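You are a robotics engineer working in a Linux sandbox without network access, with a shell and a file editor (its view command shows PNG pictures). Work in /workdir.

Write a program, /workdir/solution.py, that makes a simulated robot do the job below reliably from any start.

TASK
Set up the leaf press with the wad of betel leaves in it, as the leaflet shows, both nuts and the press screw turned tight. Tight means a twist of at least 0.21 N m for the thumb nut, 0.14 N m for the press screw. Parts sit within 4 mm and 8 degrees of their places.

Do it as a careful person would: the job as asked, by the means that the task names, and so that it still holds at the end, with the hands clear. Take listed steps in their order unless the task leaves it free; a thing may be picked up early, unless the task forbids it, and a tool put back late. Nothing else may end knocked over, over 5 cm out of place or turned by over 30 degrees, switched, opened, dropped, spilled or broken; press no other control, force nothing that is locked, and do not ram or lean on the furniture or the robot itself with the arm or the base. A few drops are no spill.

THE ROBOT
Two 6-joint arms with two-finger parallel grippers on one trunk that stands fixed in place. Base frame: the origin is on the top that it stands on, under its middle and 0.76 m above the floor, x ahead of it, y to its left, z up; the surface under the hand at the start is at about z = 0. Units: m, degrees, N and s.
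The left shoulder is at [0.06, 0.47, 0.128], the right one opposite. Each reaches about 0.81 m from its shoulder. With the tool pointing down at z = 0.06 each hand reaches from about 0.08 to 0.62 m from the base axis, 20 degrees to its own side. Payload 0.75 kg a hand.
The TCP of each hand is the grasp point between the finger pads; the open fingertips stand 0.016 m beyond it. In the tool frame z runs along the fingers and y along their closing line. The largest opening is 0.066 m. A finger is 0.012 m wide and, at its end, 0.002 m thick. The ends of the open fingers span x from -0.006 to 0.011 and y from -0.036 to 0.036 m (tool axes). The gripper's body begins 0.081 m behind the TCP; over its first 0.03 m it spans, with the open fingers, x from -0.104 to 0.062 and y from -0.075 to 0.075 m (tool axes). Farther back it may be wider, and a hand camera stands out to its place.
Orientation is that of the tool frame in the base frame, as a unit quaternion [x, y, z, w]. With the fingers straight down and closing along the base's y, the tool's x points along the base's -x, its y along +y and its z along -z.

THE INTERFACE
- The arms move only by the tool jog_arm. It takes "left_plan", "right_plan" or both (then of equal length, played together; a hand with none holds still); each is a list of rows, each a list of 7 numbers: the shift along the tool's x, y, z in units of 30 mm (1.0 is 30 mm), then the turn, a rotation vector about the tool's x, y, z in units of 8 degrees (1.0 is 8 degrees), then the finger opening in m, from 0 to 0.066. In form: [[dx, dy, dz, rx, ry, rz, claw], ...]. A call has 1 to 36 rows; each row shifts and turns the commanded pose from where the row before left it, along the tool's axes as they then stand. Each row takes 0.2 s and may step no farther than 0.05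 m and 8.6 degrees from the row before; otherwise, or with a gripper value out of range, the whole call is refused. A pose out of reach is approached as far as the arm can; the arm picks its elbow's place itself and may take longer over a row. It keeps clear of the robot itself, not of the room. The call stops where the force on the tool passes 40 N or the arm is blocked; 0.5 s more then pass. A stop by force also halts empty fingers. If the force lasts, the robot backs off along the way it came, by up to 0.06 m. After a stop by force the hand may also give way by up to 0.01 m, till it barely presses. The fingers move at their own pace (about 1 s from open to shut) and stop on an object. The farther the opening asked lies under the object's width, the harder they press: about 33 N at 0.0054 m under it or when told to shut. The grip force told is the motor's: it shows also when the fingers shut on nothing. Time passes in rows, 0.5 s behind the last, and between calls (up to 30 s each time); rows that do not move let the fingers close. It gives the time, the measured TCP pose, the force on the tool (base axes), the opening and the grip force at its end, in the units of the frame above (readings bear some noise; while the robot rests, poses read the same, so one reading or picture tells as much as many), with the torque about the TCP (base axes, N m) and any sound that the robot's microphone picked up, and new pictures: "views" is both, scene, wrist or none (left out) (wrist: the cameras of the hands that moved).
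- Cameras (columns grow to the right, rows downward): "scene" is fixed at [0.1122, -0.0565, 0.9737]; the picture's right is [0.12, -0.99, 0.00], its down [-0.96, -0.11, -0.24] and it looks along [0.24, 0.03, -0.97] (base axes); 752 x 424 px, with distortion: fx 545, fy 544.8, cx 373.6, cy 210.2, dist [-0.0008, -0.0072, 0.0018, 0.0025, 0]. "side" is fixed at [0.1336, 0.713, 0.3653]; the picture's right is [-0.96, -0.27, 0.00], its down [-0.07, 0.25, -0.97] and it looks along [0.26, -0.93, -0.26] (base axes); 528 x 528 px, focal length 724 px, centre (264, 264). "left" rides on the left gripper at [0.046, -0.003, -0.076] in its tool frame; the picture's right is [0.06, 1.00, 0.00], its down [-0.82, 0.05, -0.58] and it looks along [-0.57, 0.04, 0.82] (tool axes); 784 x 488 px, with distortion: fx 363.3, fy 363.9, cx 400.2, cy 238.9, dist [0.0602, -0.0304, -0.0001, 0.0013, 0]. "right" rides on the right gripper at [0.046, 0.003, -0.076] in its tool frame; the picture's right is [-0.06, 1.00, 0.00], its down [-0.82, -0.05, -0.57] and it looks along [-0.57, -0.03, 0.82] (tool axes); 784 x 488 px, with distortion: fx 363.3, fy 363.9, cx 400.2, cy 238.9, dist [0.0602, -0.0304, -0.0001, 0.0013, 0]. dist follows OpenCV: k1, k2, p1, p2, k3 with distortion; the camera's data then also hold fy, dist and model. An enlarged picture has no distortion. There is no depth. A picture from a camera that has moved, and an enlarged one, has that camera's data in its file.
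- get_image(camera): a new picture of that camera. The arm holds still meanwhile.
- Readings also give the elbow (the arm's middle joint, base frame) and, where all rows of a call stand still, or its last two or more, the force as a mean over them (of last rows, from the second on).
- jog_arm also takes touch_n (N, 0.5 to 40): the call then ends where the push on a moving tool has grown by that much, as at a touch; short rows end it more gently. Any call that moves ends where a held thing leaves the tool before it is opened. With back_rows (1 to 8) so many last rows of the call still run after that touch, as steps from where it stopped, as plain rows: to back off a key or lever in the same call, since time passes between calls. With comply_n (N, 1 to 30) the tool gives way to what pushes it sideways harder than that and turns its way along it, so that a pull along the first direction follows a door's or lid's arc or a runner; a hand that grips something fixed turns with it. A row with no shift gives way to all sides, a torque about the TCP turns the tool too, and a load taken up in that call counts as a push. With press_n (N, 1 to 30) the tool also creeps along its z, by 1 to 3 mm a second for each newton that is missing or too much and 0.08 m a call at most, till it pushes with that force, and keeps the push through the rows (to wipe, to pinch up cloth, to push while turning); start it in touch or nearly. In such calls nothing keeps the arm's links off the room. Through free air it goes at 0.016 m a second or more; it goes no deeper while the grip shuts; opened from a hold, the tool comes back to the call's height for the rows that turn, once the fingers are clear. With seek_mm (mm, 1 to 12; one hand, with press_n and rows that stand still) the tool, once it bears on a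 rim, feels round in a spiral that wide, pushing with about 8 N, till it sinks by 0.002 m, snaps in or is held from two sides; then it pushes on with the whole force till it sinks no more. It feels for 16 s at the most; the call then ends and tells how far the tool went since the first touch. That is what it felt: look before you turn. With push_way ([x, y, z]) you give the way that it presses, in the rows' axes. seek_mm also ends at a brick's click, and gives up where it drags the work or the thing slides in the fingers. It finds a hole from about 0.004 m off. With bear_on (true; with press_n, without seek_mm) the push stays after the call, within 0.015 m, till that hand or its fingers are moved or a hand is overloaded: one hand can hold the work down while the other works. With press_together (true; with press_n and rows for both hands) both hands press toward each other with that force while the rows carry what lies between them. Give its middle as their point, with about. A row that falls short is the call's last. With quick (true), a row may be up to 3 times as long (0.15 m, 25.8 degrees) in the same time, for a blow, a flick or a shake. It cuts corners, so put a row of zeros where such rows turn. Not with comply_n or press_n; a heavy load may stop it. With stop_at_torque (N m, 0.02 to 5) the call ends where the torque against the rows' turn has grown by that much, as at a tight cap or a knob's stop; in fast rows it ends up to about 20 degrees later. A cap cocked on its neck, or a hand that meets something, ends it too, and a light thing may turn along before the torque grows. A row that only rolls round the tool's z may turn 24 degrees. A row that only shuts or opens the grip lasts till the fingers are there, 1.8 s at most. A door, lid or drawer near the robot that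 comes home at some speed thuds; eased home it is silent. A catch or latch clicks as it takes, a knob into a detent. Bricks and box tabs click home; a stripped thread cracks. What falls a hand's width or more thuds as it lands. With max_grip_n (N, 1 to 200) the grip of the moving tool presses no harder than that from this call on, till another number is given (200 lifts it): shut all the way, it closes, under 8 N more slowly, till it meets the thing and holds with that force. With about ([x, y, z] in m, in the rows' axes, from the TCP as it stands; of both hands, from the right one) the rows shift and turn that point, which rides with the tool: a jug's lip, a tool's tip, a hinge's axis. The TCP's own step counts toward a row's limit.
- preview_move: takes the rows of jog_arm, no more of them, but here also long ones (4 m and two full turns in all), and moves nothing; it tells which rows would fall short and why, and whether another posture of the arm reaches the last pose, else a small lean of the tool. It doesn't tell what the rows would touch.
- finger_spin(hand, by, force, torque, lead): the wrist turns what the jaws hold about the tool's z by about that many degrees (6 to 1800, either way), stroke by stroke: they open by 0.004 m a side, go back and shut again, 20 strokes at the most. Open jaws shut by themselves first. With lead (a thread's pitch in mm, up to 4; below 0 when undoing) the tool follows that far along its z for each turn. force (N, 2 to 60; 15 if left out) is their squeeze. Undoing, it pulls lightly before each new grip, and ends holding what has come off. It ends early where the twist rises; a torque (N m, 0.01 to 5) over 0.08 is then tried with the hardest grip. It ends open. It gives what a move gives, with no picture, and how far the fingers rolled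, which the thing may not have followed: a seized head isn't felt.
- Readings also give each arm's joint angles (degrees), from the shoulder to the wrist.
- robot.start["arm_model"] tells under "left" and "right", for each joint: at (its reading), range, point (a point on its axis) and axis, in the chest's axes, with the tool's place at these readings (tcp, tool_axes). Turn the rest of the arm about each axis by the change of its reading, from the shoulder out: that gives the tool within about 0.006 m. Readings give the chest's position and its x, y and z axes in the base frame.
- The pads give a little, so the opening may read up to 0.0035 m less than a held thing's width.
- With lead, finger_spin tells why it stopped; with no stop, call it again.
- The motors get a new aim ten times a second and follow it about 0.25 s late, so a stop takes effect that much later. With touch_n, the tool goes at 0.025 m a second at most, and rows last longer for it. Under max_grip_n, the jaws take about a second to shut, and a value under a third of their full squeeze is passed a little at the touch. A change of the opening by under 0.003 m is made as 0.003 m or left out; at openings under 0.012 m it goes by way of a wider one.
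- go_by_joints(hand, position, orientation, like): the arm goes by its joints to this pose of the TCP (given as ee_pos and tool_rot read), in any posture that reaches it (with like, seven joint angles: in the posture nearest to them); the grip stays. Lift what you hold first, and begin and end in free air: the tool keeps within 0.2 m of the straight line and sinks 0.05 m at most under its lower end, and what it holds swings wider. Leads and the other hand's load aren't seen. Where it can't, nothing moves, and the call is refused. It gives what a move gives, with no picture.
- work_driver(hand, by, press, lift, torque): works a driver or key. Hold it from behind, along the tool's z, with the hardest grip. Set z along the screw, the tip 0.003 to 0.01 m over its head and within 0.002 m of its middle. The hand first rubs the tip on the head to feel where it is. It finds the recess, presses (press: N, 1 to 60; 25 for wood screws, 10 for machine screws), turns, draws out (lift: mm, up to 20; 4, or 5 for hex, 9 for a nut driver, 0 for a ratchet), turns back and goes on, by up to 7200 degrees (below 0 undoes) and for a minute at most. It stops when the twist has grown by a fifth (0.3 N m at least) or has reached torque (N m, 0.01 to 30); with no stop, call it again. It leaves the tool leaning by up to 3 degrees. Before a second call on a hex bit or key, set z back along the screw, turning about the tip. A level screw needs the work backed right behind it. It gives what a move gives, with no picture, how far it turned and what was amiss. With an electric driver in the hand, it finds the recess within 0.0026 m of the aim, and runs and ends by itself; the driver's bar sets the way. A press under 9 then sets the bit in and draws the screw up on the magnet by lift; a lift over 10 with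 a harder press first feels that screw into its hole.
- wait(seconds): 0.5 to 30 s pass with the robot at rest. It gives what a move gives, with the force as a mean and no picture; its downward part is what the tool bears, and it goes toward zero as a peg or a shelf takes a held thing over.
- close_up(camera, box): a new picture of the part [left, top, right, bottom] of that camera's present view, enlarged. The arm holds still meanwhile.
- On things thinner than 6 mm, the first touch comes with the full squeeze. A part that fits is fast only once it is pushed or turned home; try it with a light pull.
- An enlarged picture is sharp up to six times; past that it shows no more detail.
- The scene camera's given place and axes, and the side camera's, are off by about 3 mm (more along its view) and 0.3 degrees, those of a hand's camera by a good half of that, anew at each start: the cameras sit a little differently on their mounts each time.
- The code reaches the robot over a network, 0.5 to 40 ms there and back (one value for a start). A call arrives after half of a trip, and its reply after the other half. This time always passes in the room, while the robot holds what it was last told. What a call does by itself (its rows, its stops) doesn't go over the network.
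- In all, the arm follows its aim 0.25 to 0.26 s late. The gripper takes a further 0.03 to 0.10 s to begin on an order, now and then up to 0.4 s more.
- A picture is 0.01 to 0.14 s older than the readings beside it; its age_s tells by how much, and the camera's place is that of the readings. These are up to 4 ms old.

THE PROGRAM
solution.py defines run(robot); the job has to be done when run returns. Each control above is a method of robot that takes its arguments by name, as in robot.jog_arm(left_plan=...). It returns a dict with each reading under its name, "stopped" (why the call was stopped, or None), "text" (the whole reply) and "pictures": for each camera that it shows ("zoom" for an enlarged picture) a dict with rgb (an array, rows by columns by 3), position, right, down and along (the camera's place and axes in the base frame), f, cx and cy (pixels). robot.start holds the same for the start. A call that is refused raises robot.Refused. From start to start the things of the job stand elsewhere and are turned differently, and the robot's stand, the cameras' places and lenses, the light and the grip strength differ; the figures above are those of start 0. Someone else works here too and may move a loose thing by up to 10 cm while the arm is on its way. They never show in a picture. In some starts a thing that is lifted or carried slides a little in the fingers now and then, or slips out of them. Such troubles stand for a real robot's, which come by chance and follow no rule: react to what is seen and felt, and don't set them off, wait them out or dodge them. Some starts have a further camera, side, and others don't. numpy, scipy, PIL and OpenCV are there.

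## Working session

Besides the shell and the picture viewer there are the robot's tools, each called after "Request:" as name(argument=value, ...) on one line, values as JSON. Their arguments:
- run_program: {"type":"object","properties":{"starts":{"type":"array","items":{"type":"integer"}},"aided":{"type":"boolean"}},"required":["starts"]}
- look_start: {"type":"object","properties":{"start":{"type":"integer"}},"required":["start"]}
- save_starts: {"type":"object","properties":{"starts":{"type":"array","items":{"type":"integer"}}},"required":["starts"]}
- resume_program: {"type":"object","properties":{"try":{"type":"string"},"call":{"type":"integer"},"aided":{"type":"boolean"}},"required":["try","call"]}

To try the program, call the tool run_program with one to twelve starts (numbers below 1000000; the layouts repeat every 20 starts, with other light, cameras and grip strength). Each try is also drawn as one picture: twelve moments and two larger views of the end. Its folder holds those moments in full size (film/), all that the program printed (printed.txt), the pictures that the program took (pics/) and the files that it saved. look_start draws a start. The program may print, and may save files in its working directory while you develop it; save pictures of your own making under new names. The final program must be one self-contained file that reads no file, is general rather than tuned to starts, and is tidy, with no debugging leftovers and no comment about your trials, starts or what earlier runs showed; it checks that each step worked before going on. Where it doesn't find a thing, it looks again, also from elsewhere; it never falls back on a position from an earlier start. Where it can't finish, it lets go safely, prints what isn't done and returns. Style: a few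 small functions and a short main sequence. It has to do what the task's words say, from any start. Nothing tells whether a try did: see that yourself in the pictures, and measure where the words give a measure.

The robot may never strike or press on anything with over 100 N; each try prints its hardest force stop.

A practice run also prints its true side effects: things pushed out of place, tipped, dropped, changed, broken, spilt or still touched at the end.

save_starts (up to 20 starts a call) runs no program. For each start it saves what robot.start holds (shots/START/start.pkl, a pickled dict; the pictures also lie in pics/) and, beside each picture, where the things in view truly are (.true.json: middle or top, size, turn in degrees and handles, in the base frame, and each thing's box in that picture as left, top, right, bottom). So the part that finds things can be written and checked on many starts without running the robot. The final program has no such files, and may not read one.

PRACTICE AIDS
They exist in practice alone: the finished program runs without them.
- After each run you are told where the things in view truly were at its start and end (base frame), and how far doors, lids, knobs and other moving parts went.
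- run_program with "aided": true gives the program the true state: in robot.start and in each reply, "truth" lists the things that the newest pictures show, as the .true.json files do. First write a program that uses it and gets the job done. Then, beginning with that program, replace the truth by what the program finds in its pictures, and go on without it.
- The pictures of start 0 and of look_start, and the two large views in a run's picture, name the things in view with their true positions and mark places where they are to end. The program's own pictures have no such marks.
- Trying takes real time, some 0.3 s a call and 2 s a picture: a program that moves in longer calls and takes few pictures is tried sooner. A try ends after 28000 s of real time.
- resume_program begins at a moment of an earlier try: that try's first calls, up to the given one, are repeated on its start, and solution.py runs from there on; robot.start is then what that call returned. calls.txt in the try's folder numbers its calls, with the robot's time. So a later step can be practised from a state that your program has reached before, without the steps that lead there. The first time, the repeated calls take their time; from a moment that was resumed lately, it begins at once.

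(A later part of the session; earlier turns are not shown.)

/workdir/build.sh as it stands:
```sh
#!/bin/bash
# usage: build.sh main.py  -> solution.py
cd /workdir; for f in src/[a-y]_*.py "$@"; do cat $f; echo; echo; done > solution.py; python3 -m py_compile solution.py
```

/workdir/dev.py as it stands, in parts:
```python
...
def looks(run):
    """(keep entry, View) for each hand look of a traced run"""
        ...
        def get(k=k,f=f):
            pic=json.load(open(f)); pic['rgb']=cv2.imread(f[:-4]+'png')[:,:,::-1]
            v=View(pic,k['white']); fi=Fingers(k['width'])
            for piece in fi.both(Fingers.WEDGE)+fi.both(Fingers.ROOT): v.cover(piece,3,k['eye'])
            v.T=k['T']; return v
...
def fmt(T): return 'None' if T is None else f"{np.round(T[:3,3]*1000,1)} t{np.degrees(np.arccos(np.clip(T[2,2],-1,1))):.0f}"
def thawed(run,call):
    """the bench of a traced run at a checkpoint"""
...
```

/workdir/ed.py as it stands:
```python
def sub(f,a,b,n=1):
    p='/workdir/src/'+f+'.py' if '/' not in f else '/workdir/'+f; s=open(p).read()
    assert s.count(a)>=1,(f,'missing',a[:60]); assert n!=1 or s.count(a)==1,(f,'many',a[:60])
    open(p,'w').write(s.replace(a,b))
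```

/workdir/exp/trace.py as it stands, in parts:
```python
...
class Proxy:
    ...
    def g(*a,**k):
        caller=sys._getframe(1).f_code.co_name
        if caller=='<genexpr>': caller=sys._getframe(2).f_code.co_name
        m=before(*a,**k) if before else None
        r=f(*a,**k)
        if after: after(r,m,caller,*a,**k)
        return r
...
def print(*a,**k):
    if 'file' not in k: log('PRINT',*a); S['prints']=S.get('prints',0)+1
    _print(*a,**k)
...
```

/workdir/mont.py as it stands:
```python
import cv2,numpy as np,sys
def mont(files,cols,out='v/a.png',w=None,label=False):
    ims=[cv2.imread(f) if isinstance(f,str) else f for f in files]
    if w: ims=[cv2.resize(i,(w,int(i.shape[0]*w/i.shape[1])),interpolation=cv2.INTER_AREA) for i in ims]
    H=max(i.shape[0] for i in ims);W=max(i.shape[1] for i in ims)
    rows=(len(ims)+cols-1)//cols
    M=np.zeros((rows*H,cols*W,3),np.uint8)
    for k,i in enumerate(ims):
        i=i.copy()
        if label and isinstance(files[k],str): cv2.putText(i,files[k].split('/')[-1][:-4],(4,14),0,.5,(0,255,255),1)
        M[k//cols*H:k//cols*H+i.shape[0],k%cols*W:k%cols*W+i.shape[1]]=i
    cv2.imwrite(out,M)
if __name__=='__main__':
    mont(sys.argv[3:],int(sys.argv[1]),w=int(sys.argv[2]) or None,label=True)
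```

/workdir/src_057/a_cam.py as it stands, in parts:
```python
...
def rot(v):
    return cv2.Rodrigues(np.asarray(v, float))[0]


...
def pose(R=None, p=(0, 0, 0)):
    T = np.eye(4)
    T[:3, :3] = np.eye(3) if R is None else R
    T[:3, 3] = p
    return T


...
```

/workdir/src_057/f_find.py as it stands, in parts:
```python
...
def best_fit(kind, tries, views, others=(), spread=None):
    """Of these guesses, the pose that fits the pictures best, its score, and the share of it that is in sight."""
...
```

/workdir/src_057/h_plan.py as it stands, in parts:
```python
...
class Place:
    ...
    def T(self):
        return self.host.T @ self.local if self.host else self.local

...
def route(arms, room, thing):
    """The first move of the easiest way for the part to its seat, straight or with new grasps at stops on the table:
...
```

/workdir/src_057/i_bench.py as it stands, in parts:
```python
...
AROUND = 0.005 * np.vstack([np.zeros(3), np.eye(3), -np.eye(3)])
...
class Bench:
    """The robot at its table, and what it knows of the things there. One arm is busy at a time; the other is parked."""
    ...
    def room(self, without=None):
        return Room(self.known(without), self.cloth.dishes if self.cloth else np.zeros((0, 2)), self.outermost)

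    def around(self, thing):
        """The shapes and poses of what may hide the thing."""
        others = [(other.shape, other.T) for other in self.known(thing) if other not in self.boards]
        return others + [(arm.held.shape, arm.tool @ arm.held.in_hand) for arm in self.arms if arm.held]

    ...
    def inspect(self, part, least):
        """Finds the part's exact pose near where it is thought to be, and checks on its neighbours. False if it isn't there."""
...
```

```bash
cd /workdir; for r in runs/070_*; do echo $r "min elbow" $(grep ELBOW $r/log.txt | awk '{print $5}' | sort -n | head -3 | tr '\n' ' ') "final twists" $(grep -A1 "roll wrench" $r/log.txt | grep -B1 "fingers release" | grep -o "twist [-0-9.]*" | tr '\n' ' '); done; awk '/MOUNT crossbar/{p=1} p' runs/070_start217/log.txt | cut -c1-210 | grep -v "fit confirm\|search\|ELBOW" | head -120
```

```text
runs/070_start209 min elbow final twists twist 0.11 twist 0.43 twist 0.45 twist 0.33
runs/070_start217 min elbow final twists
runs/070_start219 min elbow 25.3 final twists twist 0.42 twist 0.43 twist 0.71
runs/070_start220 min elbow final twists twist 0.44 twist 0.44 twist 0.32
runs/070_start233 min elbow 25.9 final twists twist 0.46 twist 0.45 twist 0.32
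203 === MOUNT crossbar t 281 cpu 65s
204   travel l use [250.0 469.9 270.0] tilt 0 miss [3.2 0.1 -0.2][1.1 0.4 0.3]
205   travel r look_at [200.5 -350.4 98.0] tilt 0 miss [-0.3 -0.9 1.6][-0.3 -0.1 0.5]
206   look r look_at learnt [-0.4 -0.5 -0.7][-0.0 0.1 -0.1] | crossbar [197, -296, 16] y0 t51
207   travel r look_at [233.1 -308.1 110.8] tilt 17 miss [0.1 -0.9 0.7][-0.2 0.1 0.2]
208   look r look_at learnt [-1.0 -0.6 -0.6][0.1 0.1 0.1] | crossbar [197, -296, 16] y0 t51
208  inspect crossbar 0.61 0.61 0.61 best [204.2 -291.7 11.1] t50 y0 lost: []
208  route crossbar right lean 90 h6 stand [133.8 -68.4 11.2] t50 y-45 5.5s
209   travel r approach [224.3 -259.7 58.4] tilt 40 miss [0.4 -3.5 0.5][-0.6 0.3 0.2]
210   look r approach learnt [0.6 0.7 -0.2][0.1 0.1 -0.1] | crossbar [197, -296, 16] y0 t51
210    fit approach crossbar 0.62/0.81 [-1.2 -2.4 -1.7][-1.9 1.0 -1.4] 1
217   ease left 0.8 [-0.6 -0.5 -0.5][-0.0 -0.0 0.1] 29.5/1.0/-2 22.3/1.5/2 16.2/0.7/2 11.8/0.7/-1 4.8/1.2/3 1.7/0.3/2 0.8/0.6/2
219   fingers clasp 0 -> 9.6 29.1 [0.1 -0.0 0.1][-0.0 -0.0 0.0]
220   look r check_hand learnt [0.1 -0.1 0.1][0.0 0.0 -0.0] | crossbar [197, -296, 16] y0 t50
220    fit check_hand crossbar 0.47/0.67 [-0.0 -0.5 0.0][-0.5 -0.5 0.0] 2
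220    fit slid crossbar 0.67/0.60 [3.3 0.0 4.0][-0.6 -0.1 -0.0] 6
220    fit check_hand crossbar 0.49/0.67 [0.1 0.0 0.0][-0.1 -0.1 -0.0] 1
221    ! jog_arm {} {'stopped': 'stopped in row 6 (right hand): the held thing left the tool; the commanded pose is now the measured one'}
221 PRINT Trying again: the crossbar left the fingers.
223   fingers back_off 10 -> 9.9 0.1 [-0.2 -0.4 -0.1][-0.1 -0.0 0.0]
226   travel r use [250.0 -470.1 270.0] tilt 0 miss [2.7 0.4 1.3][-0.5 -0.5 -0.5]
233    fit place blue board 0.68/0.74 [-0.6 -0.3 0.0][-0.0 -0.0 0.0] 1
233    fit place teal board 0.63/0.49 [0.4 0.5 0.0][0.0 -0.0 0.1] 1
233    fit place frame 0.56/0.74 [-0.6 -0.5 0.0][-0.0 -0.0 0.0] 1
233  survey mount frame [296, -51, 72] y-112 t0; beaker [297, -51, 42] y-57 t0; basket [296, -51, 63] y-41 t0; wad [297, -48, 51] y102 t0; piston [296, -50, 82] y-81 t0; crossbar [205, -330, 7] y5 t180; nut [15
234   travel r look_at [205.4 -350.7 98.3] tilt 0 miss [2.0 2.8 2.2][-0.1 -0.2 0.1]
235   fingers look_at 66 -> 65.9 0.1 [-0.5 -0.2 -1.1][-0.2 0.3 0.3]
236   look r look_at learnt [-0.1 -0.4 -0.4][-0.2 0.1 0.1] | crossbar [205, -330, 7] y5 t180
237   travel r look_at [252.6 -326.4 98.3] tilt 0 miss [0.8 0.5 0.8][0.1 -0.0 -0.2]
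238   look r look_at learnt [-0.7 0.3 -0.3][0.1 0.1 0.0] | crossbar [205, -330, 7] y5 t180
238  inspect crossbar 0.30 0.28 0.07 best [211.5 -331.1 3.3] t3 y5 lost: []
238  route crossbar right lean 0 h3 SEAT 0.1s
239   travel r approach [208.3 -334.0 58.1] tilt 3 miss [2.6 3.6 2.0][0.2 -0.4 0.1]
240   look r approach learnt [0.8 0.3 0.5][0.1 -0.1 -0.1] | crossbar [205, -330, 7] y5 t180
240    fit approach crossbar 0.21/0.76 [-1.6 -1.3 5.9][-0.5 -5.9 -1.5] 1
251   ease left -0.5 [1.7 0.6 0.5][0.3 -0.5 -0.0] 27.3/0.6/2 22.5/1.2/2 16.5/1.4/3 10.5/1.1/3 4.3/0.8/3 1.2/0.6/3 -0.6/1.5/2 8.6/2.4/-3 -0.3/1.8/2 8.0/2.1/-3 -0.5/1.8/2
253   fingers clasp 0 -> 30.1 28.7 [0.2 0.0 0.1][0.0 -0.1 -0.1]
254   look r check_hand learnt [0.0 -0.3 -0.1][0.0 -0.0 -0.0] | crossbar [205, -330, 7] y5 t180
254    fit check_hand crossbar 0.20/0.71 [-2.8 -0.1 -0.0][-0.2 1.7 0.2] 2
254    fit slid crossbar 0.21/0.71 [0.2 0.1 -0.6][-0.3 0.3 0.0] 6
254    fit slid crossbar 0.29/0.68 [10.7 0.2 2.3][-0.9 41.5 -0.4] 84
254    fit check_hand crossbar 0.21/0.71 [-0.1 0.0 -0.0][-0.1 0.1 0.0] 1
255  route crossbar right lean 2 h3 stand [115.0 -87.0 -0.5] t0 y45 5.7s
256   travel r lower [113.9 -88.3 47.6] tilt 2 miss [0.8 2.6 3.9][0.8 0.3 0.0]
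257   look r check_hand learnt [-0.5 0.1 0.1][0.2 -0.1 0.1] | crossbar [110, -86, 28] y45 t177
257    fit slid crossbar 0.21/0.71 [-1.1 0.1 0.1][-0.9 0.5 0.3] 6
257    fit slid crossbar 0.27/0.69 [10.6 0.2 2.7][-1.2 41.2 -0.4] 84
257    fit check_hand crossbar 0.20/0.71 [-1.1 0.0 0.0][-0.5 0.5 0.3] 1
259   ease left -0.0 [-0.3 2.4 0.0][0.4 -0.0 -0.1] 5.2/3.1/-0 -0.0/2.4/-1
260   look r check_hand learnt [-0.1 0.1 0.1][0.0 0.0 -0.1] | crossbar [111, -86, 16] y45 t177
260    fit slid crossbar 0.22/0.71 [-1.3 -0.0 0.1][-0.5 0.5 0.3] 6
260    fit slid crossbar 0.27/0.69 [10.4 0.2 2.8][-1.0 41.2 -0.3] 84
260    fit check_hand crossbar 0.22/0.71 [-1.2 -0.0 0.0][-0.3 0.5 0.3] 1
263   ease left 0.6 [0.9 -0.3 -0.6][-0.1 -0.0 0.2] 4.4/0.6/-0 1.8/0.7/-1 0.6/1.0/5
264   ease left 6.7 [0.5 -0.8 -6.7][-0.4 0.1 0.2] 6.7/0.9/13
266   fingers put 33 -> 33.9 0.9 [0.7 -2.2 -1.6][-0.2 -0.2 0.2]
267   fingers put 40 -> 40.0 0.1 [-0.6 0.2 -0.3][-0.0 0.1 -0.0]
269   travel r look_at [139.3 -66.4 90.4] tilt 17 miss [-0.9 4.3 2.6][0.5 0.5 -0.1]
270   fingers look_at 66 -> 65.9 0.1 [0.2 0.4 0.1][0.1 0.0 0.1]
271   look r look_at learnt [0.5 -0.1 0.3][-0.0 -0.1 0.0] | crossbar [110, -83, 7] y45 t180
272   travel r look_at [182.2 -129.8 87.4] tilt 9 miss [2.6 4.2 1.5][0.5 -0.2 -0.2]
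273   look r look_at learnt [-0.4 -0.3 -0.3][-0.1 0.0 0.1] | crossbar [110, -83, 7] y45 t180
273  inspect crossbar 0.34 0.34 0.08 best [116.9 -83.5 3.1] t1 y45 lost: []
273  route crossbar right lean 0 h3 SEAT 0.1s
274   travel r approach [115.7 -86.7 57.9] tilt 1 miss [-1.1 2.0 1.1][0.3 0.4 0.0]
275   look r approach learnt [-0.1 0.2 -0.0][0.1 0.0 -0.1] | crossbar [110, -83, 7] y45 t180
275    fit approach crossbar 0.19/0.77 [-1.2 -1.3 6.4][2.8 -5.7 0.3] 1
281   ease left 0.2 [-0.2 0.3 -0.2][-0.0 -0.0 -0.1] 27.3/2.2/2 20.1/0.9/1 14.4/0.3/2 8.5/0.6/2 2.0/0.6/3 0.2/0.3/3
283   fingers clasp 0 -> 29.8 28.9 [-0.5 -1.0 -0.3][-0.2 -0.2 0.0]
284   look r check_hand learnt [0.0 -0.0 -0.0][-0.0 0.0 -0.0] | crossbar [112, -84, 7] y46 t180
284    fit check_hand crossbar 0.25/0.69 [-0.6 2.0 0.0][-0.0 0.3 0.0] 2
284    fit slid crossbar 0.22/0.72 [-4.4 -0.0 0.4][-0.2 1.9 0.2] 6
284    fit slid crossbar 0.28/0.69 [7.5 0.0 2.0][-0.3 42.6 -0.2] 84
284    fit check_hand crossbar 0.22/0.72 [-4.1 -0.0 0.0][-0.3 2.0 0.2] 1
285  route crossbar right lean 0 h3 stand [115.0 -87.0 -0.5] t0 y45 5.5s
286   travel r lower [112.3 -89.8 47.3] tilt 0 miss [-0.1 6.8 5.5][1.1 0.3 -0.2]
287   look r check_hand learnt [-0.0 -0.0 0.1][0.0 0.0 0.0] | crossbar [109, -93, 26] y46 t178
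287    fit slid crossbar 0.28/0.69 [0.7 0.1 -0.1][-0.5 -0.4 -0.0] 6
287    fit slid crossbar 0.28/0.69 [7.7 0.1 1.9][-0.5 42.5 -0.2] 84
287    fit check_hand crossbar 0.21/0.71 [-3.0 0.0 0.0][-0.2 1.5 0.1] 1
290   ease left -1.2 [-0.8 0.4 1.2][0.1 0.2 -0.3] 5.7/0.6/-2 1.0/0.6/-1 -1.2/0.9/-0
291   look r check_hand learnt [0.1 0.2 0.0][0.0 0.0 -0.1] | crossbar [110, -86, 14] y46 t179
291    fit slid crossbar 0.27/0.69 [0.7 0.0 -0.1][-0.1 -0.4 -0.0] 6
291    fit slid crossbar 0.27/0.69 [7.6 0.0 1.9][-0.1 42.5 -0.1] 84
291    fit check_hand crossbar 0.20/0.71 [-3.0 0.0 0.0][-0.2 1.4 0.1] 1
293   ease left 0.8 [-0.1 0.5 -0.8][-0.2 -0.1 -0.1] 2.6/1.0/-1 0.8/0.5/1
294   ease left 7.6 [-0.1 -0.1 -7.6][-0.3 -0.1 -0.1] 7.6/0.1/10
296   fingers put 33 -> 33.9 0.2 [0.4 -2.3 -2.3][-0.1 -0.3 0.1]
297   fingers put 40 -> 40.0 0.0 [0.2 -1.4 -0.0][-0.5 -0.1 0.0]
299   travel r look_at [139.3 -66.4 90.4] tilt 17 miss [0.1 5.5 3.3][0.5 0.1 -0.5]
300   fingers look_at 66 -> 65.9 0.1 [0.6 1.6 0.2][0.3 -0.2 0.2]
301   look r look_at learnt [0.1 -0.1 0.0][-0.0 -0.0 -0.0] | crossbar [109, -86, 7] y45 t180
302   travel r look_at [182.2 -129.8 87.4] tilt 9 miss [0.8 -0.5 -2.2][-0.1 0.4 -0.8]
303   look r look_at learnt [-0.3 -0.2 -0.1][-0.1 0.0 0.1] | crossbar [109, -86, 7] y45 t180
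303  inspect crossbar 0.34 0.34 0.18 best [115.3 -86.5 3.2] t2 y45 lost: []
303  route crossbar right lean 0 h3 SEAT 0.1s
304   travel r approach [114.3 -89.8 58.0] tilt 2 miss [-0.6 1.7 1.8][0.0 0.3 -0.0]
305   look r approach learnt [0.0 0.4 0.2][0.1 -0.0 0.0] | crossbar [109, -86, 7] y45 t180
305    fit approach crossbar 0.18/0.78 [-2.4 -2.2 5.8][3.9 -5.5 0.1] 1
305 PRINT Trying again: the crossbar isn't where it was.
307   fingers back_off 52 -> 51.8 0.1 [-0.2 -0.9 -0.7][-0.0 0.1 -0.0]
310   travel r use [250.0 -470.1 270.0] tilt 0 miss [3.2 0.6 2.2][-0.6 0.0 -0.3]
317    fit place blue board 0.66/0.74 [-0.6 -0.3 0.0][-0.0 -0.0 0.0] 1
317    fit place teal board 0.65/0.68 [0.6 0.0 0.0][0.0 -0.0 0.1] 1
317    fit place frame 0.56/0.74 [-0.6 -0.5 0.0][0.0 -0.0 0.0] 1
317  survey mount frame [296, -51, 72] y-112 t0; beaker [297, -51, 42] y-57 t0; basket [296, -51, 63] y-41 t0; wad [297, -48, 51] y102 t0; piston [296, -50, 82] y-81 t0; crossbar [109, -86, 7] y45 t180; nut [15
318   travel r look_at [83.7 -84.0 94.4] tilt 17 miss [0.4 2.9 3.1][0.4 0.3 -0.4]
319   fingers look_at 66 -> 65.9 0.1 [-0.2 -0.0 0.1][-0.0 0.1 -0.0]
320   look r look_at learnt [-0.2 -0.1 -0.1][-0.2 0.2 0.1] | crossbar [109, -86, 7] y45 t180
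321   travel r look_at [56.7 -140.5 91.4] tilt 9 miss [-1.5 3.9 2.3][0.4 0.4 -0.2]
322   look r look_at learnt [0.2 -0.1 0.1][-0.1 0.0 -0.0] | crossbar [109, -86, 7] y45 t180
322  inspect crossbar 0.39 0.39 0.39 best [115.3 -86.9 3.4] t0 y45 lost: []
322  route crossbar right lean 0 h3 SEAT 0.1s
323   travel r approach [117.2 -84.8 58.3] tilt 0 miss [0.5 3.2 2.6][0.7 0.3 -0.2]
324   look r approach learnt [0.3 0.2 0.1][0.0 -0.0 0.0] | crossbar [109, -86, 7] y45 t180
324    fit approach crossbar 0.21/0.78 [2.8 2.5 -0.5][-2.1 1.0 -0.0] 1
330   ease left -0.2 [0.6 0.7 0.2][0.3 -0.0 0.0] 25.3/1.6/2 18.9/0.2/3 14.2/0.4/2 7.4/2.1/3 2.1/0.7/2 -0.2/0.9/2
332   fingers clasp 0 -> 29.8 29.1 [0.2 -1.2 -0.8][-0.3 -0.2 0.0]
333   look r check_hand learnt [-0.1 0.1 0.1][0.0 0.0 0.0] | crossbar [110, -87, 7] y45 t180
333    fit check_hand crossbar 0.19/0.72 [-3.4 -1.1 0.0][-0.1 1.3 0.2] 2
```

```bash
cd /workdir && ./build.sh && cp -r src src_070 && grep -n "LOOKS" src/* | cut -c1-170 && sed -n '/^LOOKS/,/^}/p' src/f_find.py && sed -n '/^def resting/,/^def [a-z_]*(.*):$/p' src/f_find.py && sed -n '/^def guesses/,/^def find_board/p' src/f_find.py; sed -n 30,70p dev.py; cat rs; cat src/f_room.py; ls runs/070_start217
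```

```text
src/f_find.py:35:LOOKS = {
src/f_find.py:122:            turns = [turn_z(yaws[scores[:, at[0], at[1]].argmax()]) @ rot([np.radians(roll), 0, 0]) for roll in LOOKS[kind][2]]
src/f_find.py:142:        colour, low, high = LOOKS[kind][-1][0]
src/f_find.py:143:        blobs = blur((self.colour(colour) + (colour == "steel")) * self.use, 400 * LOOKS[kind][0])
src/f_find.py:144:        stances = [resting(kind, angle, yaw, UP * 0.004) for angle in LOOKS[kind][3] for yaw in np.radians(range(0, 360, 360 if angle == 180 else 10))]
src/f_find.py:165:    radius, height, tilts, _, ((colour, _, _), *_) = LOOKS[kind]
src/f_find.py:179:    for colour, low, high in LOOKS[kind][-1]:
src/f_find.py:208:    return T, found * min(1, 0.5 + sight) * (0.35 + 0.65 * coloured(kind, T, views, others) if kind in LOOKS else 1), sight
src/h_plan.py:140:    stances += [(angle, yaw) for yaw in SPINS[::3] for angle in ((30, 50) if bar else LOOKS[kind][3][:1])]
src/i_bench.py:111:        room, steepest = thing in self.parts and self.room(thing), max(LOOKS[thing.kind][3], default=0) + 25
LOOKS = {
    "frame": (0, 0.01, (0,), (), [("red", 0, 0.0155)]),
    "crossbar": (0, 0.016, (0, 30, -30, 55, -55, 90, -90), (90,), [("red", 0, 0.0111), ("brass", 0.0135, 1)]),
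    "basket": (0.0232, 0.049, (17,), (76, 180), [("steel", 0, 1)]),
    "beaker": (0.0282, 0.052, (13,), (90,), [("steel", 0, 1)]),
    "piston": (0.0204, 0.0088, (17,), (109,), [("white", 0, 1)]),
    "wad": (0.0153, 0.0177, (), (90,), [("green", 0, 1)]),
    "screw": (0.019, 0.016, (), (90, 71, 180), [("black", 0.046, 0.061), ("steel", 0, 0.045)]),
    "nut": (0.0133, 0.014, (15, 45), (90, 180), [("brass", 0, 1)]),
}
def resting(kind, angle, yaw, point):
    """The part tipped by angle and turned by yaw, with its middle over the point and its underside at the point's height."""
    R = turn_z(yaw) @ rot(np.radians(angle) * np.eye(3)[int(kind != "crossbar")])
    return pose(R, point - np.r_[(R @ SHAPES[kind].middle)[:2], (SHAPES[kind].points @ R[2]).min()])


def guesses(kind, views, allowed, count, fallen=False):
def guesses(kind, views, allowed, count, fallen=False):
    """For each of the likeliest spots in these pictures from one eye, the poses that the part may have there."""
    radius, height, tilts, _, ((colour, _, _), *_) = LOOKS[kind]
    level = Level(views, height + 0.006, allowed)
    if colour == "red":
        return list(level.slabs(kind, count))
    if kind == "screw":
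        return list(level.fallen(kind, 1 + 2 * count))
    turns = [np.eye(3)] + [rot(np.radians(a) * turn_z(b)[0]) for a in tilts for b in np.arange(6) * np.pi / 3]
    found = [[pose(R, level.P[at] - R[:, 2] * height) for R in turns] for at in level.peaks(level.circle(radius, colour), count)]
    return found + list(level.fallen(kind, fallen * (1 + 2 * count)))


def painted(kind, eye, count):
    """For each of the part's colours, points that have it and that the eye sees, in the part's frame."""
    shape = SHAPES[kind]
    for colour, low, high in LOOKS[kind][-1]:
        P = shape.points[(shape.points[:, 2] >= low) & (shape.points[:, 2] <= high)]
        P = P[np.linspace(0, len(P) - 1, min(count, len(P))).astype(int)]
        P = P[~shape.hides(P, eye)]
        if len(P):
            yield colour, P


def coloured(kind, T, views, others=()):
    """The share of the part's visible surface that has its colours."""
    shares = []
    for view in views:
        for colour, P in painted(kind, apply(inv(T), view.eye), 120) if view.shows(T[:3, 3], -100) else ():
            P = apply(T, P)
            seen = sample(view.free, view.project(P)[None])[0] == 255
            for other, place in others:
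                seen &= ~other.hides(apply(inv(place), P), apply(inv(place), view.eye), 0.16)
            shares += list(colour_share(sample(view.rgb, view.project(P)[None])[0], view.white, colour)[seen])
    return np.mean(shares) if shares else 0


def refit(kind, T, views, spread, widths, others=()):
    """The part's pose near T, a score for how well it fits the pictures, and the share of it that is in sight.
    The wad's soft outline tells nothing of its tilt."""
    shown = views
    if kind == "wad":
        shown, spread = views + [greens(view) for view in views], spread * (1, 1, 0.3, 0.003, 0.003, 1)
    turns = (0, -0.35, 0.35) if kind == "screw" and widths[0] > 0.002 else (0,)
    T, found, sight = max((fit(SHAPES[kind], spun(T, turn), shown, spread, widths, others) for turn in turns), key=lambda result: result[1])
    return T, found * min(1, 0.5 + sight) * (0.35 + 0.65 * coloured(kind, T, views, others) if kind in LOOKS else 1), sight


def best_fit(kind, tries, views, others=(), spread=None):
    """Of these guesses, the pose that fits the pictures best, its score, and the share of it that is in sight."""
    spread = (ON_TABLE if kind == "frame" or "board" in kind else LOOSE) if spread is None else spread
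    fine = np.clip(min(0.8 * np.linalg.norm(view.eye - tries[0][:3, 3]) / view.K[0, 0] for view in views), 0.0003, 0.001)
    if len(tries) > 15:
        tries = sorted(tries, key=lambda T: -refit(kind, T, views[:1], spread, (0.003,), others)[1])[:10]
    for widths, count in (((0.003, 0.0015), 4), ((0.0015, 0.0008, fine, fine), 1)):
        results = sorted((refit(kind, T, views, spread, widths, others) for T in tries), key=lambda result: -result[1])
        tries = [T for T, _, _ in results[:count]]
    return results[0]
    fs=[f for f in sorted(glob.glob(f'/workdir/runs/{run}/pics/*.json'),key=lambda f:int(os.path.basename(f).split('_')[0])) if f.endswith(('left.json','right.json')) and not os.path.basename(f).startswith('000')]
    fs=fs[-len(K):] if len(fs)>len(K) else fs
    for k,f in zip(K,fs):
        def get(k=k,f=f):
            pic=json.load(open(f)); pic['rgb']=cv2.imread(f[:-4]+'png')[:,:,::-1]
            v=View(pic,k['white']); fi=Fingers(k['width'])
            for piece in fi.both(Fingers.WEDGE)+fi.both(Fingers.ROOT): v.cover(piece,3,k['eye'])
            v.T=k['T']; return v
        yield k,get
NAMES={'leaf press frame':'frame','juice beaker':'beaker','strainer basket':'basket','betel leaf wad':'wad','piston':'piston','crossbar':'crossbar','thumb nut':'nut','press screw':'screw','strainer board':'blue board','crossbar board':'teal board'}
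def pic(f):
    p=json.load(open(f[:-4]+'.json' if f.endswith('.png') else f)); p['rgb']=cv2.imread(f.rsplit('.',1)[0]+'.png')[:,:,::-1]; return p
def surveys(run):
    """list of [whole, zooms...] per survey"""
    fs=sorted(glob.glob(f'/workdir/runs/{run}/pics/*.json'),key=lambda f:int(os.path.basename(f).split('_')[0])); out=[]; white=None
    for f in fs:
        b=os.path.basename(f)
        if b.startswith('000') or 'true' in b: continue
        if b.endswith('scene.json'): out.append([f])
        elif b.endswith('zoom.json'): out[-1].append(f)
    return out
def views_of(fs,white=None):
    w=View(pic(fs[0]),white); return [w]+[View(pic(f),w.white) for f in fs[1:]]
def fake_bench(views):
    B=Bench.__new__(Bench); B.arms=fake_arms(); B.boards=[Thing("blue board"),Thing("teal board")]; B.frame=Thing('frame')
    B.parts=[Thing(k) for k in ("crossbar","basket","beaker","piston","wad","screw","nut","nut")]; B.scene=views; steps(B)
    for b in B.boards: b.T=find_board(b.kind,views[1:] or views)
    B.cloth=None; B.outermost=0; B.frame.T=B.search(B.frame,views)[0]; return B
def truth0(start): return json.load(open(f'/workdir/shots/{start%20}/pics/000_scene.true.json'))['things']
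def fmt(T): return 'None' if T is None else f"{np.round(T[:3,3]*1000,1)} t{np.degrees(np.arccos(np.clip(T[2,2],-1,1))):.0f}"
def thawed(run,call):
    """the bench of a traced run at a checkpoint"""
    G=globals()
    def thaw(path,cloth=None):
        class Un(pickle.Unpickler):
            def persistent_load(s,i): return None if i=='robot' else cloth if i=='cloth' else G[i[6:]] if i.startswith('class') else SHAPES[i[6:]]
        return Un(open(path,'rb')).load()
    cloth,scene=thaw(f'/workdir/runs/{run}/cloth.pkl'); B=thaw(f'/workdir/runs/{run}/ck{call}.pkl',cloth); B.scene=scene; B.first=scene[0]
    if not hasattr(cloth,'dishes'): B.cloth=Cloth(scene,B.known())
    B.__dict__.setdefault('outermost',0)
    for t in B.parts: t.origin=None
#!/bin/bash
# usage: rs run call   (build for resume)
cd /workdir; echo "RESUME=('$1',$2)" > /tmp/resume.py; ./build.sh exp/trace.py /tmp/resume.py "${@:3}"
class Room:
    """How high things stand over each spot of the table, to keep the hand clear of them.
    A slope keeps it off the leaflet and the dishes behind the boards, and yields a little to a part that lies as far out as outermost."""
    CORNER, SIZE, STEP = np.array([-0.2, -0.78]), (640, 1040), 0.0015
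    MARGINS = (1, 2, 4, 8)

    def __init__(self, things, dishes, outermost):
        x, y = self.CORNER[:, None, None] + np.mgrid[:self.SIZE[0], :self.SIZE[1]] * self.STEP
        self.height = np.where((np.hypot(x, y) < 0.05) | ((x < 0) & (abs(y) < 0.05)), 1, 0).astype(np.float32)
        boards = np.vstack([thing.points for thing in things if "board" in thing.kind])
        self.far = boards[:, 0].max()
        slope = np.clip(1.5 * (x - np.clip(outermost, self.far + 0.015, self.far + 0.045)), 0, 0.28).astype(np.float32)
        self.sides = boards[:, 1].min() - 0.015, boards[:, 1].max() + 0.015
        np.maximum.at(self.height, self.cells(dishes[(dishes[:, 1] < self.sides[0]) | (dishes[:, 1] > self.sides[1])]), 0.03)
        for thing in things:
            P = apply(thing.T, thing.shape.skin)
            np.maximum.at(self.height, self.cells(P), P[:, 2].astype(np.float32))
        self.wider = np.stack([cv2.dilate(np.maximum(self.height, slope), disc(r)) for r in self.MARGINS], axis=-1)

    def cells(self, P):
        return tuple(np.clip(((P[:, :2] - self.CORNER) / self.STEP + 0.5).astype(int), 0, np.array(self.SIZE) - 1).T)

    def clearance(self, P, above=0.001):
        """How many of the sideways margins these points keep."""
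        return int((self.wider[self.cells(P)] + above < P[:, 2:]).all(axis=0).sum())

    def risk(self, P):
        """What it costs to pass with these points."""
        room = (P[:, 2:] - self.wider[self.cells(P)]).min(axis=0)
        return (10, 1, 0.2, 0.03, 0)[(room > (-0.002, 0.002, 0.008, 0.02)).sum()] + 3 * self.trespass(P)

    def ground(self, P):
        """The lowest and the highest of what lies under these points and close around them."""
        around = np.vstack([P + (x, y, 0) for x in (-0.004, 0.004) for y in (-0.004, 0.004)])
        heights = self.height[self.cells(around)]
        return heights.min(), heights.max()

    def bears(self, P, slack):
        """Whether a thing with these points rests on something, neither in the air nor inside something else."""
        sunk = self.height[self.cells(P)] - P[:, 2]
        return sunk.max() > -slack and (sunk > slack).mean() < 0.25

    def between_boards(self, P):
        return (P[..., 1] > self.sides[0] - 0.02) & (P[..., 1] < self.sides[1] + 0.02) & (P[..., 0] < self.far + 0.02)

    def trespass(self, P):
        """How far the points reach, low down, past the boards' outer edges, where the other dishes stand."""
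        y = P[P[:, 2] < 0.055, 1]
        return max(0, self.sides[0] - y.min(), y.max() - self.sides[1]) if len(y) else 0

    def in_sight(self, eye, point):
        P = between(point + unit(eye - point) * 0.012, eye, 0.003)
        return self.clearance(P) > 1
calls.txt
ck101.pkl
ck146.pkl
ck203.pkl
ck51.pkl
ck9.pkl
cloth.pkl
film
film.png
keep.pkl
log.txt
pics
printed.txt
solution.py
```

```bash
cd /workdir && cat > /tmp/e5.py <<'EOF'
from ed import sub
sub('f_find', '(0, 30, -30, 55, -55, 90, -90), (90,),', '(0, 30, -30, 55, -55, 90, -90), (90, 180),')
sub('i_bench', 'GRIPPED = ', 'OVERTURNED = pose(rot([np.pi, 0, 0]), (0, 0, 0.0115))\nGRIPPED = ')
sub('i_bench', '''            results = [best_fit(part.kind, tries, views, self.around(part)) for tries in groups]
''', '''            results = [best_fit(part.kind, tries, views, self.around(part)) for tries in groups]
            if part.kind == "crossbar":
                over = max(results, key=lambda result: result[1])[0] @ OVERTURNED
                results.append(best_fit(part.kind, [pose(p=shift) @ over for shift in AROUND], views, self.around(part)))
''')
EOF
./py /tmp/e5.py && cat > t_over.py <<'EOF'
from dev import *
for run in sorted(r for r in os.listdir('runs') if r.startswith('070')):
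    log=open(f'runs/{run}/log.txt').read().split('\n')
    ck=[int(l.split()[0]) for l in log if 'MOUNT crossbar' in l][0]; L=list(looks(run))
    for call in [int(l.split()[0]) for l in log if 'inspect crossbar' in l]:
        B,order=thawed(run,ck); part=order[4]; two=[x for x in L if x[0]['call']<=call][-2:]
        views=[g() for k,g in two]; part.T=dict(two[0][0]['things'])['crossbar']
        B.look_round=lambda *a:views; got=[]; lk=Bench.likely
        B.likely=lambda th,fits,*a:(got.append(fits),lk(B,th,fits,*a))[1]
        B.inspect(part,0.8); t=[t for t in two[1][0]['truth'] if t['name']=='crossbar'][0]
        print(run,call,'true tilt',round(t.get('tilt',0)),'found',fmt(part.T),[f"{s:.2f}@{np.degrees(np.arccos(np.clip(T[2,2],-1,1))):.0f}" for T,s,_ in got[0]],flush=True)
        if call==238 and '217' in run:
            try: route(B.arms,B.room(part),part)
            except Trouble as e: print('   ',e)
EOF
timeout 280 ./py t_over.py
```

```text
070_start209 238 true tilt 12 found [ 181.40 -352.70    4.80] t10 ['0.53@10', '0.53@10', '0.53@10', '0.60@170']
070_start217 208 true tilt 51 found [ 204.20 -291.70   11.10] t50 ['0.61@50', '0.61@50', '0.61@50', '0.60@130']
070_start217 238 true tilt 180 found [ 211.40 -331.80   14.90] t177 ['0.07@71', '0.30@3', '0.28@103', '0.68@177']
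    no way to bring the crossbar to its place
070_start217 273 true tilt 180 found [117.10 -83.70  14.60] t178 ['0.34@1', '0.34@1', '0.08@90', '0.69@178']
070_start217 303 true tilt 180 found [115.50 -86.70  14.70] t178 ['0.34@2', '0.34@2', '0.18@88', '0.69@178']
070_start217 322 true tilt 180 found [115.20 -86.90  15.00] t180 ['0.39@0', '0.39@0', '0.39@0', '0.75@180']
070_start219 266 true tilt 0 found [ 279.00 -262.90   17.50] t1 ['0.56@1', '0.21@120', '0.56@1', '0.53@177']
070_start220 52 true tilt 9 found None ['0.12@80', '0.09@87', '0.18@85', '0.10@95']
070_start220 258 true tilt 9 found None ['0.16@76', '0.04@24', '0.11@61', '0.14@118']
070_start220 272 true tilt 9 found None ['0.05@14', '0.08@87', '0.08@94', '0.09@93']
070_start220 276 true tilt 9 found [ 201.70 -273.90   10.90] t9 ['0.06@22', '0.53@9', '0.53@9', '0.49@172']
070_start233 224 true tilt 0 found [ 202.50 -264.00   17.80] t1 ['0.60@1', '0.59@1', '0.60@1', '0.63@179']
```

```bash
cd /workdir && cat > /tmp/e6.py <<'EOF'
from ed import sub
sub('i_bench', '''            if part.kind == "crossbar":
                over = max(results, key=lambda result: result[1])[0] @ OVERTURNED
                results.append(best_fit(part.kind, [pose(p=shift) @ over for shift in AROUND], views, self.around(part)))
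''', '''            best = max(results, key=lambda result: result[1])[0]
            if part.kind == "crossbar" and abs(best[2, 2]) > 0.8:
                results.append(best_fit(part.kind, [pose(p=shift) @ best @ OVERTURNED for shift in AROUND], views, self.around(part)))
''')
sub('i_bench', '''the best first, and upright counts."""''', '''the best first, and upright counts.
        The bar's plain underside fits its top too, so it has to fit far better."""''')
sub('i_bench', '''        fits = sorted(fits, key=lambda result: -result[1] * (1.15 if result[0][2, 2] > 0.5 else 1))
''', '''        weight = lambda T: 1.15 if T[2, 2] > 0.5 else 0.75 if thing.kind == "crossbar" and T[2, 2] < -0.3 else 1
        fits = sorted(fits, key=lambda result: -result[1] * weight(result[0]))
''')
EOF
./py /tmp/e6.py && timeout 200 ./py t_over.py | cut -c1-75; grep -n "inspect crossbar\|search.*crossbar" runs/070_start220/log.txt | cut -c1-170; ./build.sh; diff solution_057.py solution.py | grep -c '^[<>]'
```

```text
070_start209 238 true tilt 12 found [ 181.40 -352.70    4.80] t10 ['0.53@10
070_start217 208 true tilt 51 found [ 204.20 -291.70   11.10] t50 ['0.61@50
070_start217 238 true tilt 180 found [ 211.40 -331.80   14.90] t177 ['0.07@
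    no way to bring the crossbar to its place
070_start217 273 true tilt 180 found [117.10 -83.70  14.60] t178 ['0.34@1',
070_start217 303 true tilt 180 found [115.50 -86.70  14.70] t178 ['0.34@2',
070_start217 322 true tilt 180 found [115.20 -86.90  15.00] t180 ['0.39@0',
070_start219 266 true tilt 0 found [ 279.00 -262.90   17.50] t1 ['0.56@1', 
070_start220 52 true tilt 9 found None ['0.12@80', '0.09@87', '0.18@85']
070_start220 258 true tilt 9 found None ['0.16@76', '0.04@24', '0.11@61']
070_start220 272 true tilt 9 found None ['0.05@14', '0.08@87', '0.08@94']
070_start220 276 true tilt 9 found [ 201.70 -273.90   10.90] t9 ['0.06@22',
070_start233 224 true tilt 0 found [ 202.50 -264.00   17.80] t1 ['0.60@1', 
3:  9    search begin crossbar 0.47 0.23 0.22 0.18 best [371.4 -2.3 20.4] t62 y121 -> 3
55: 52    search inspect crossbar 0.28 0.19 0.14 0.08 best [255.0 45.9 19.3] t36 y43 -> 0
212:258  inspect crossbar 0.16 0.11 0.04 best [369.8 7.2 17.2] t76 y124 lost: ['crossbar']
218:266    search sightings crossbar 0.12 0.10 0.08 0.06 best [283.3 -95.3 15.0] t76 y14 -> 0
225:272  inspect crossbar 0.08 0.05 best [281.4 -87.6 16.0] t93 y24 lost: ['crossbar']
226:272    search sightings crossbar 0.24 0.20 0.20 0.14 best [191.3 -254.6 7.8] t36 y159 -> 3
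231:276  inspect crossbar 0.53 0.53 0.06 best [201.7 -273.9 10.9] t9 y168 lost: []
55
```

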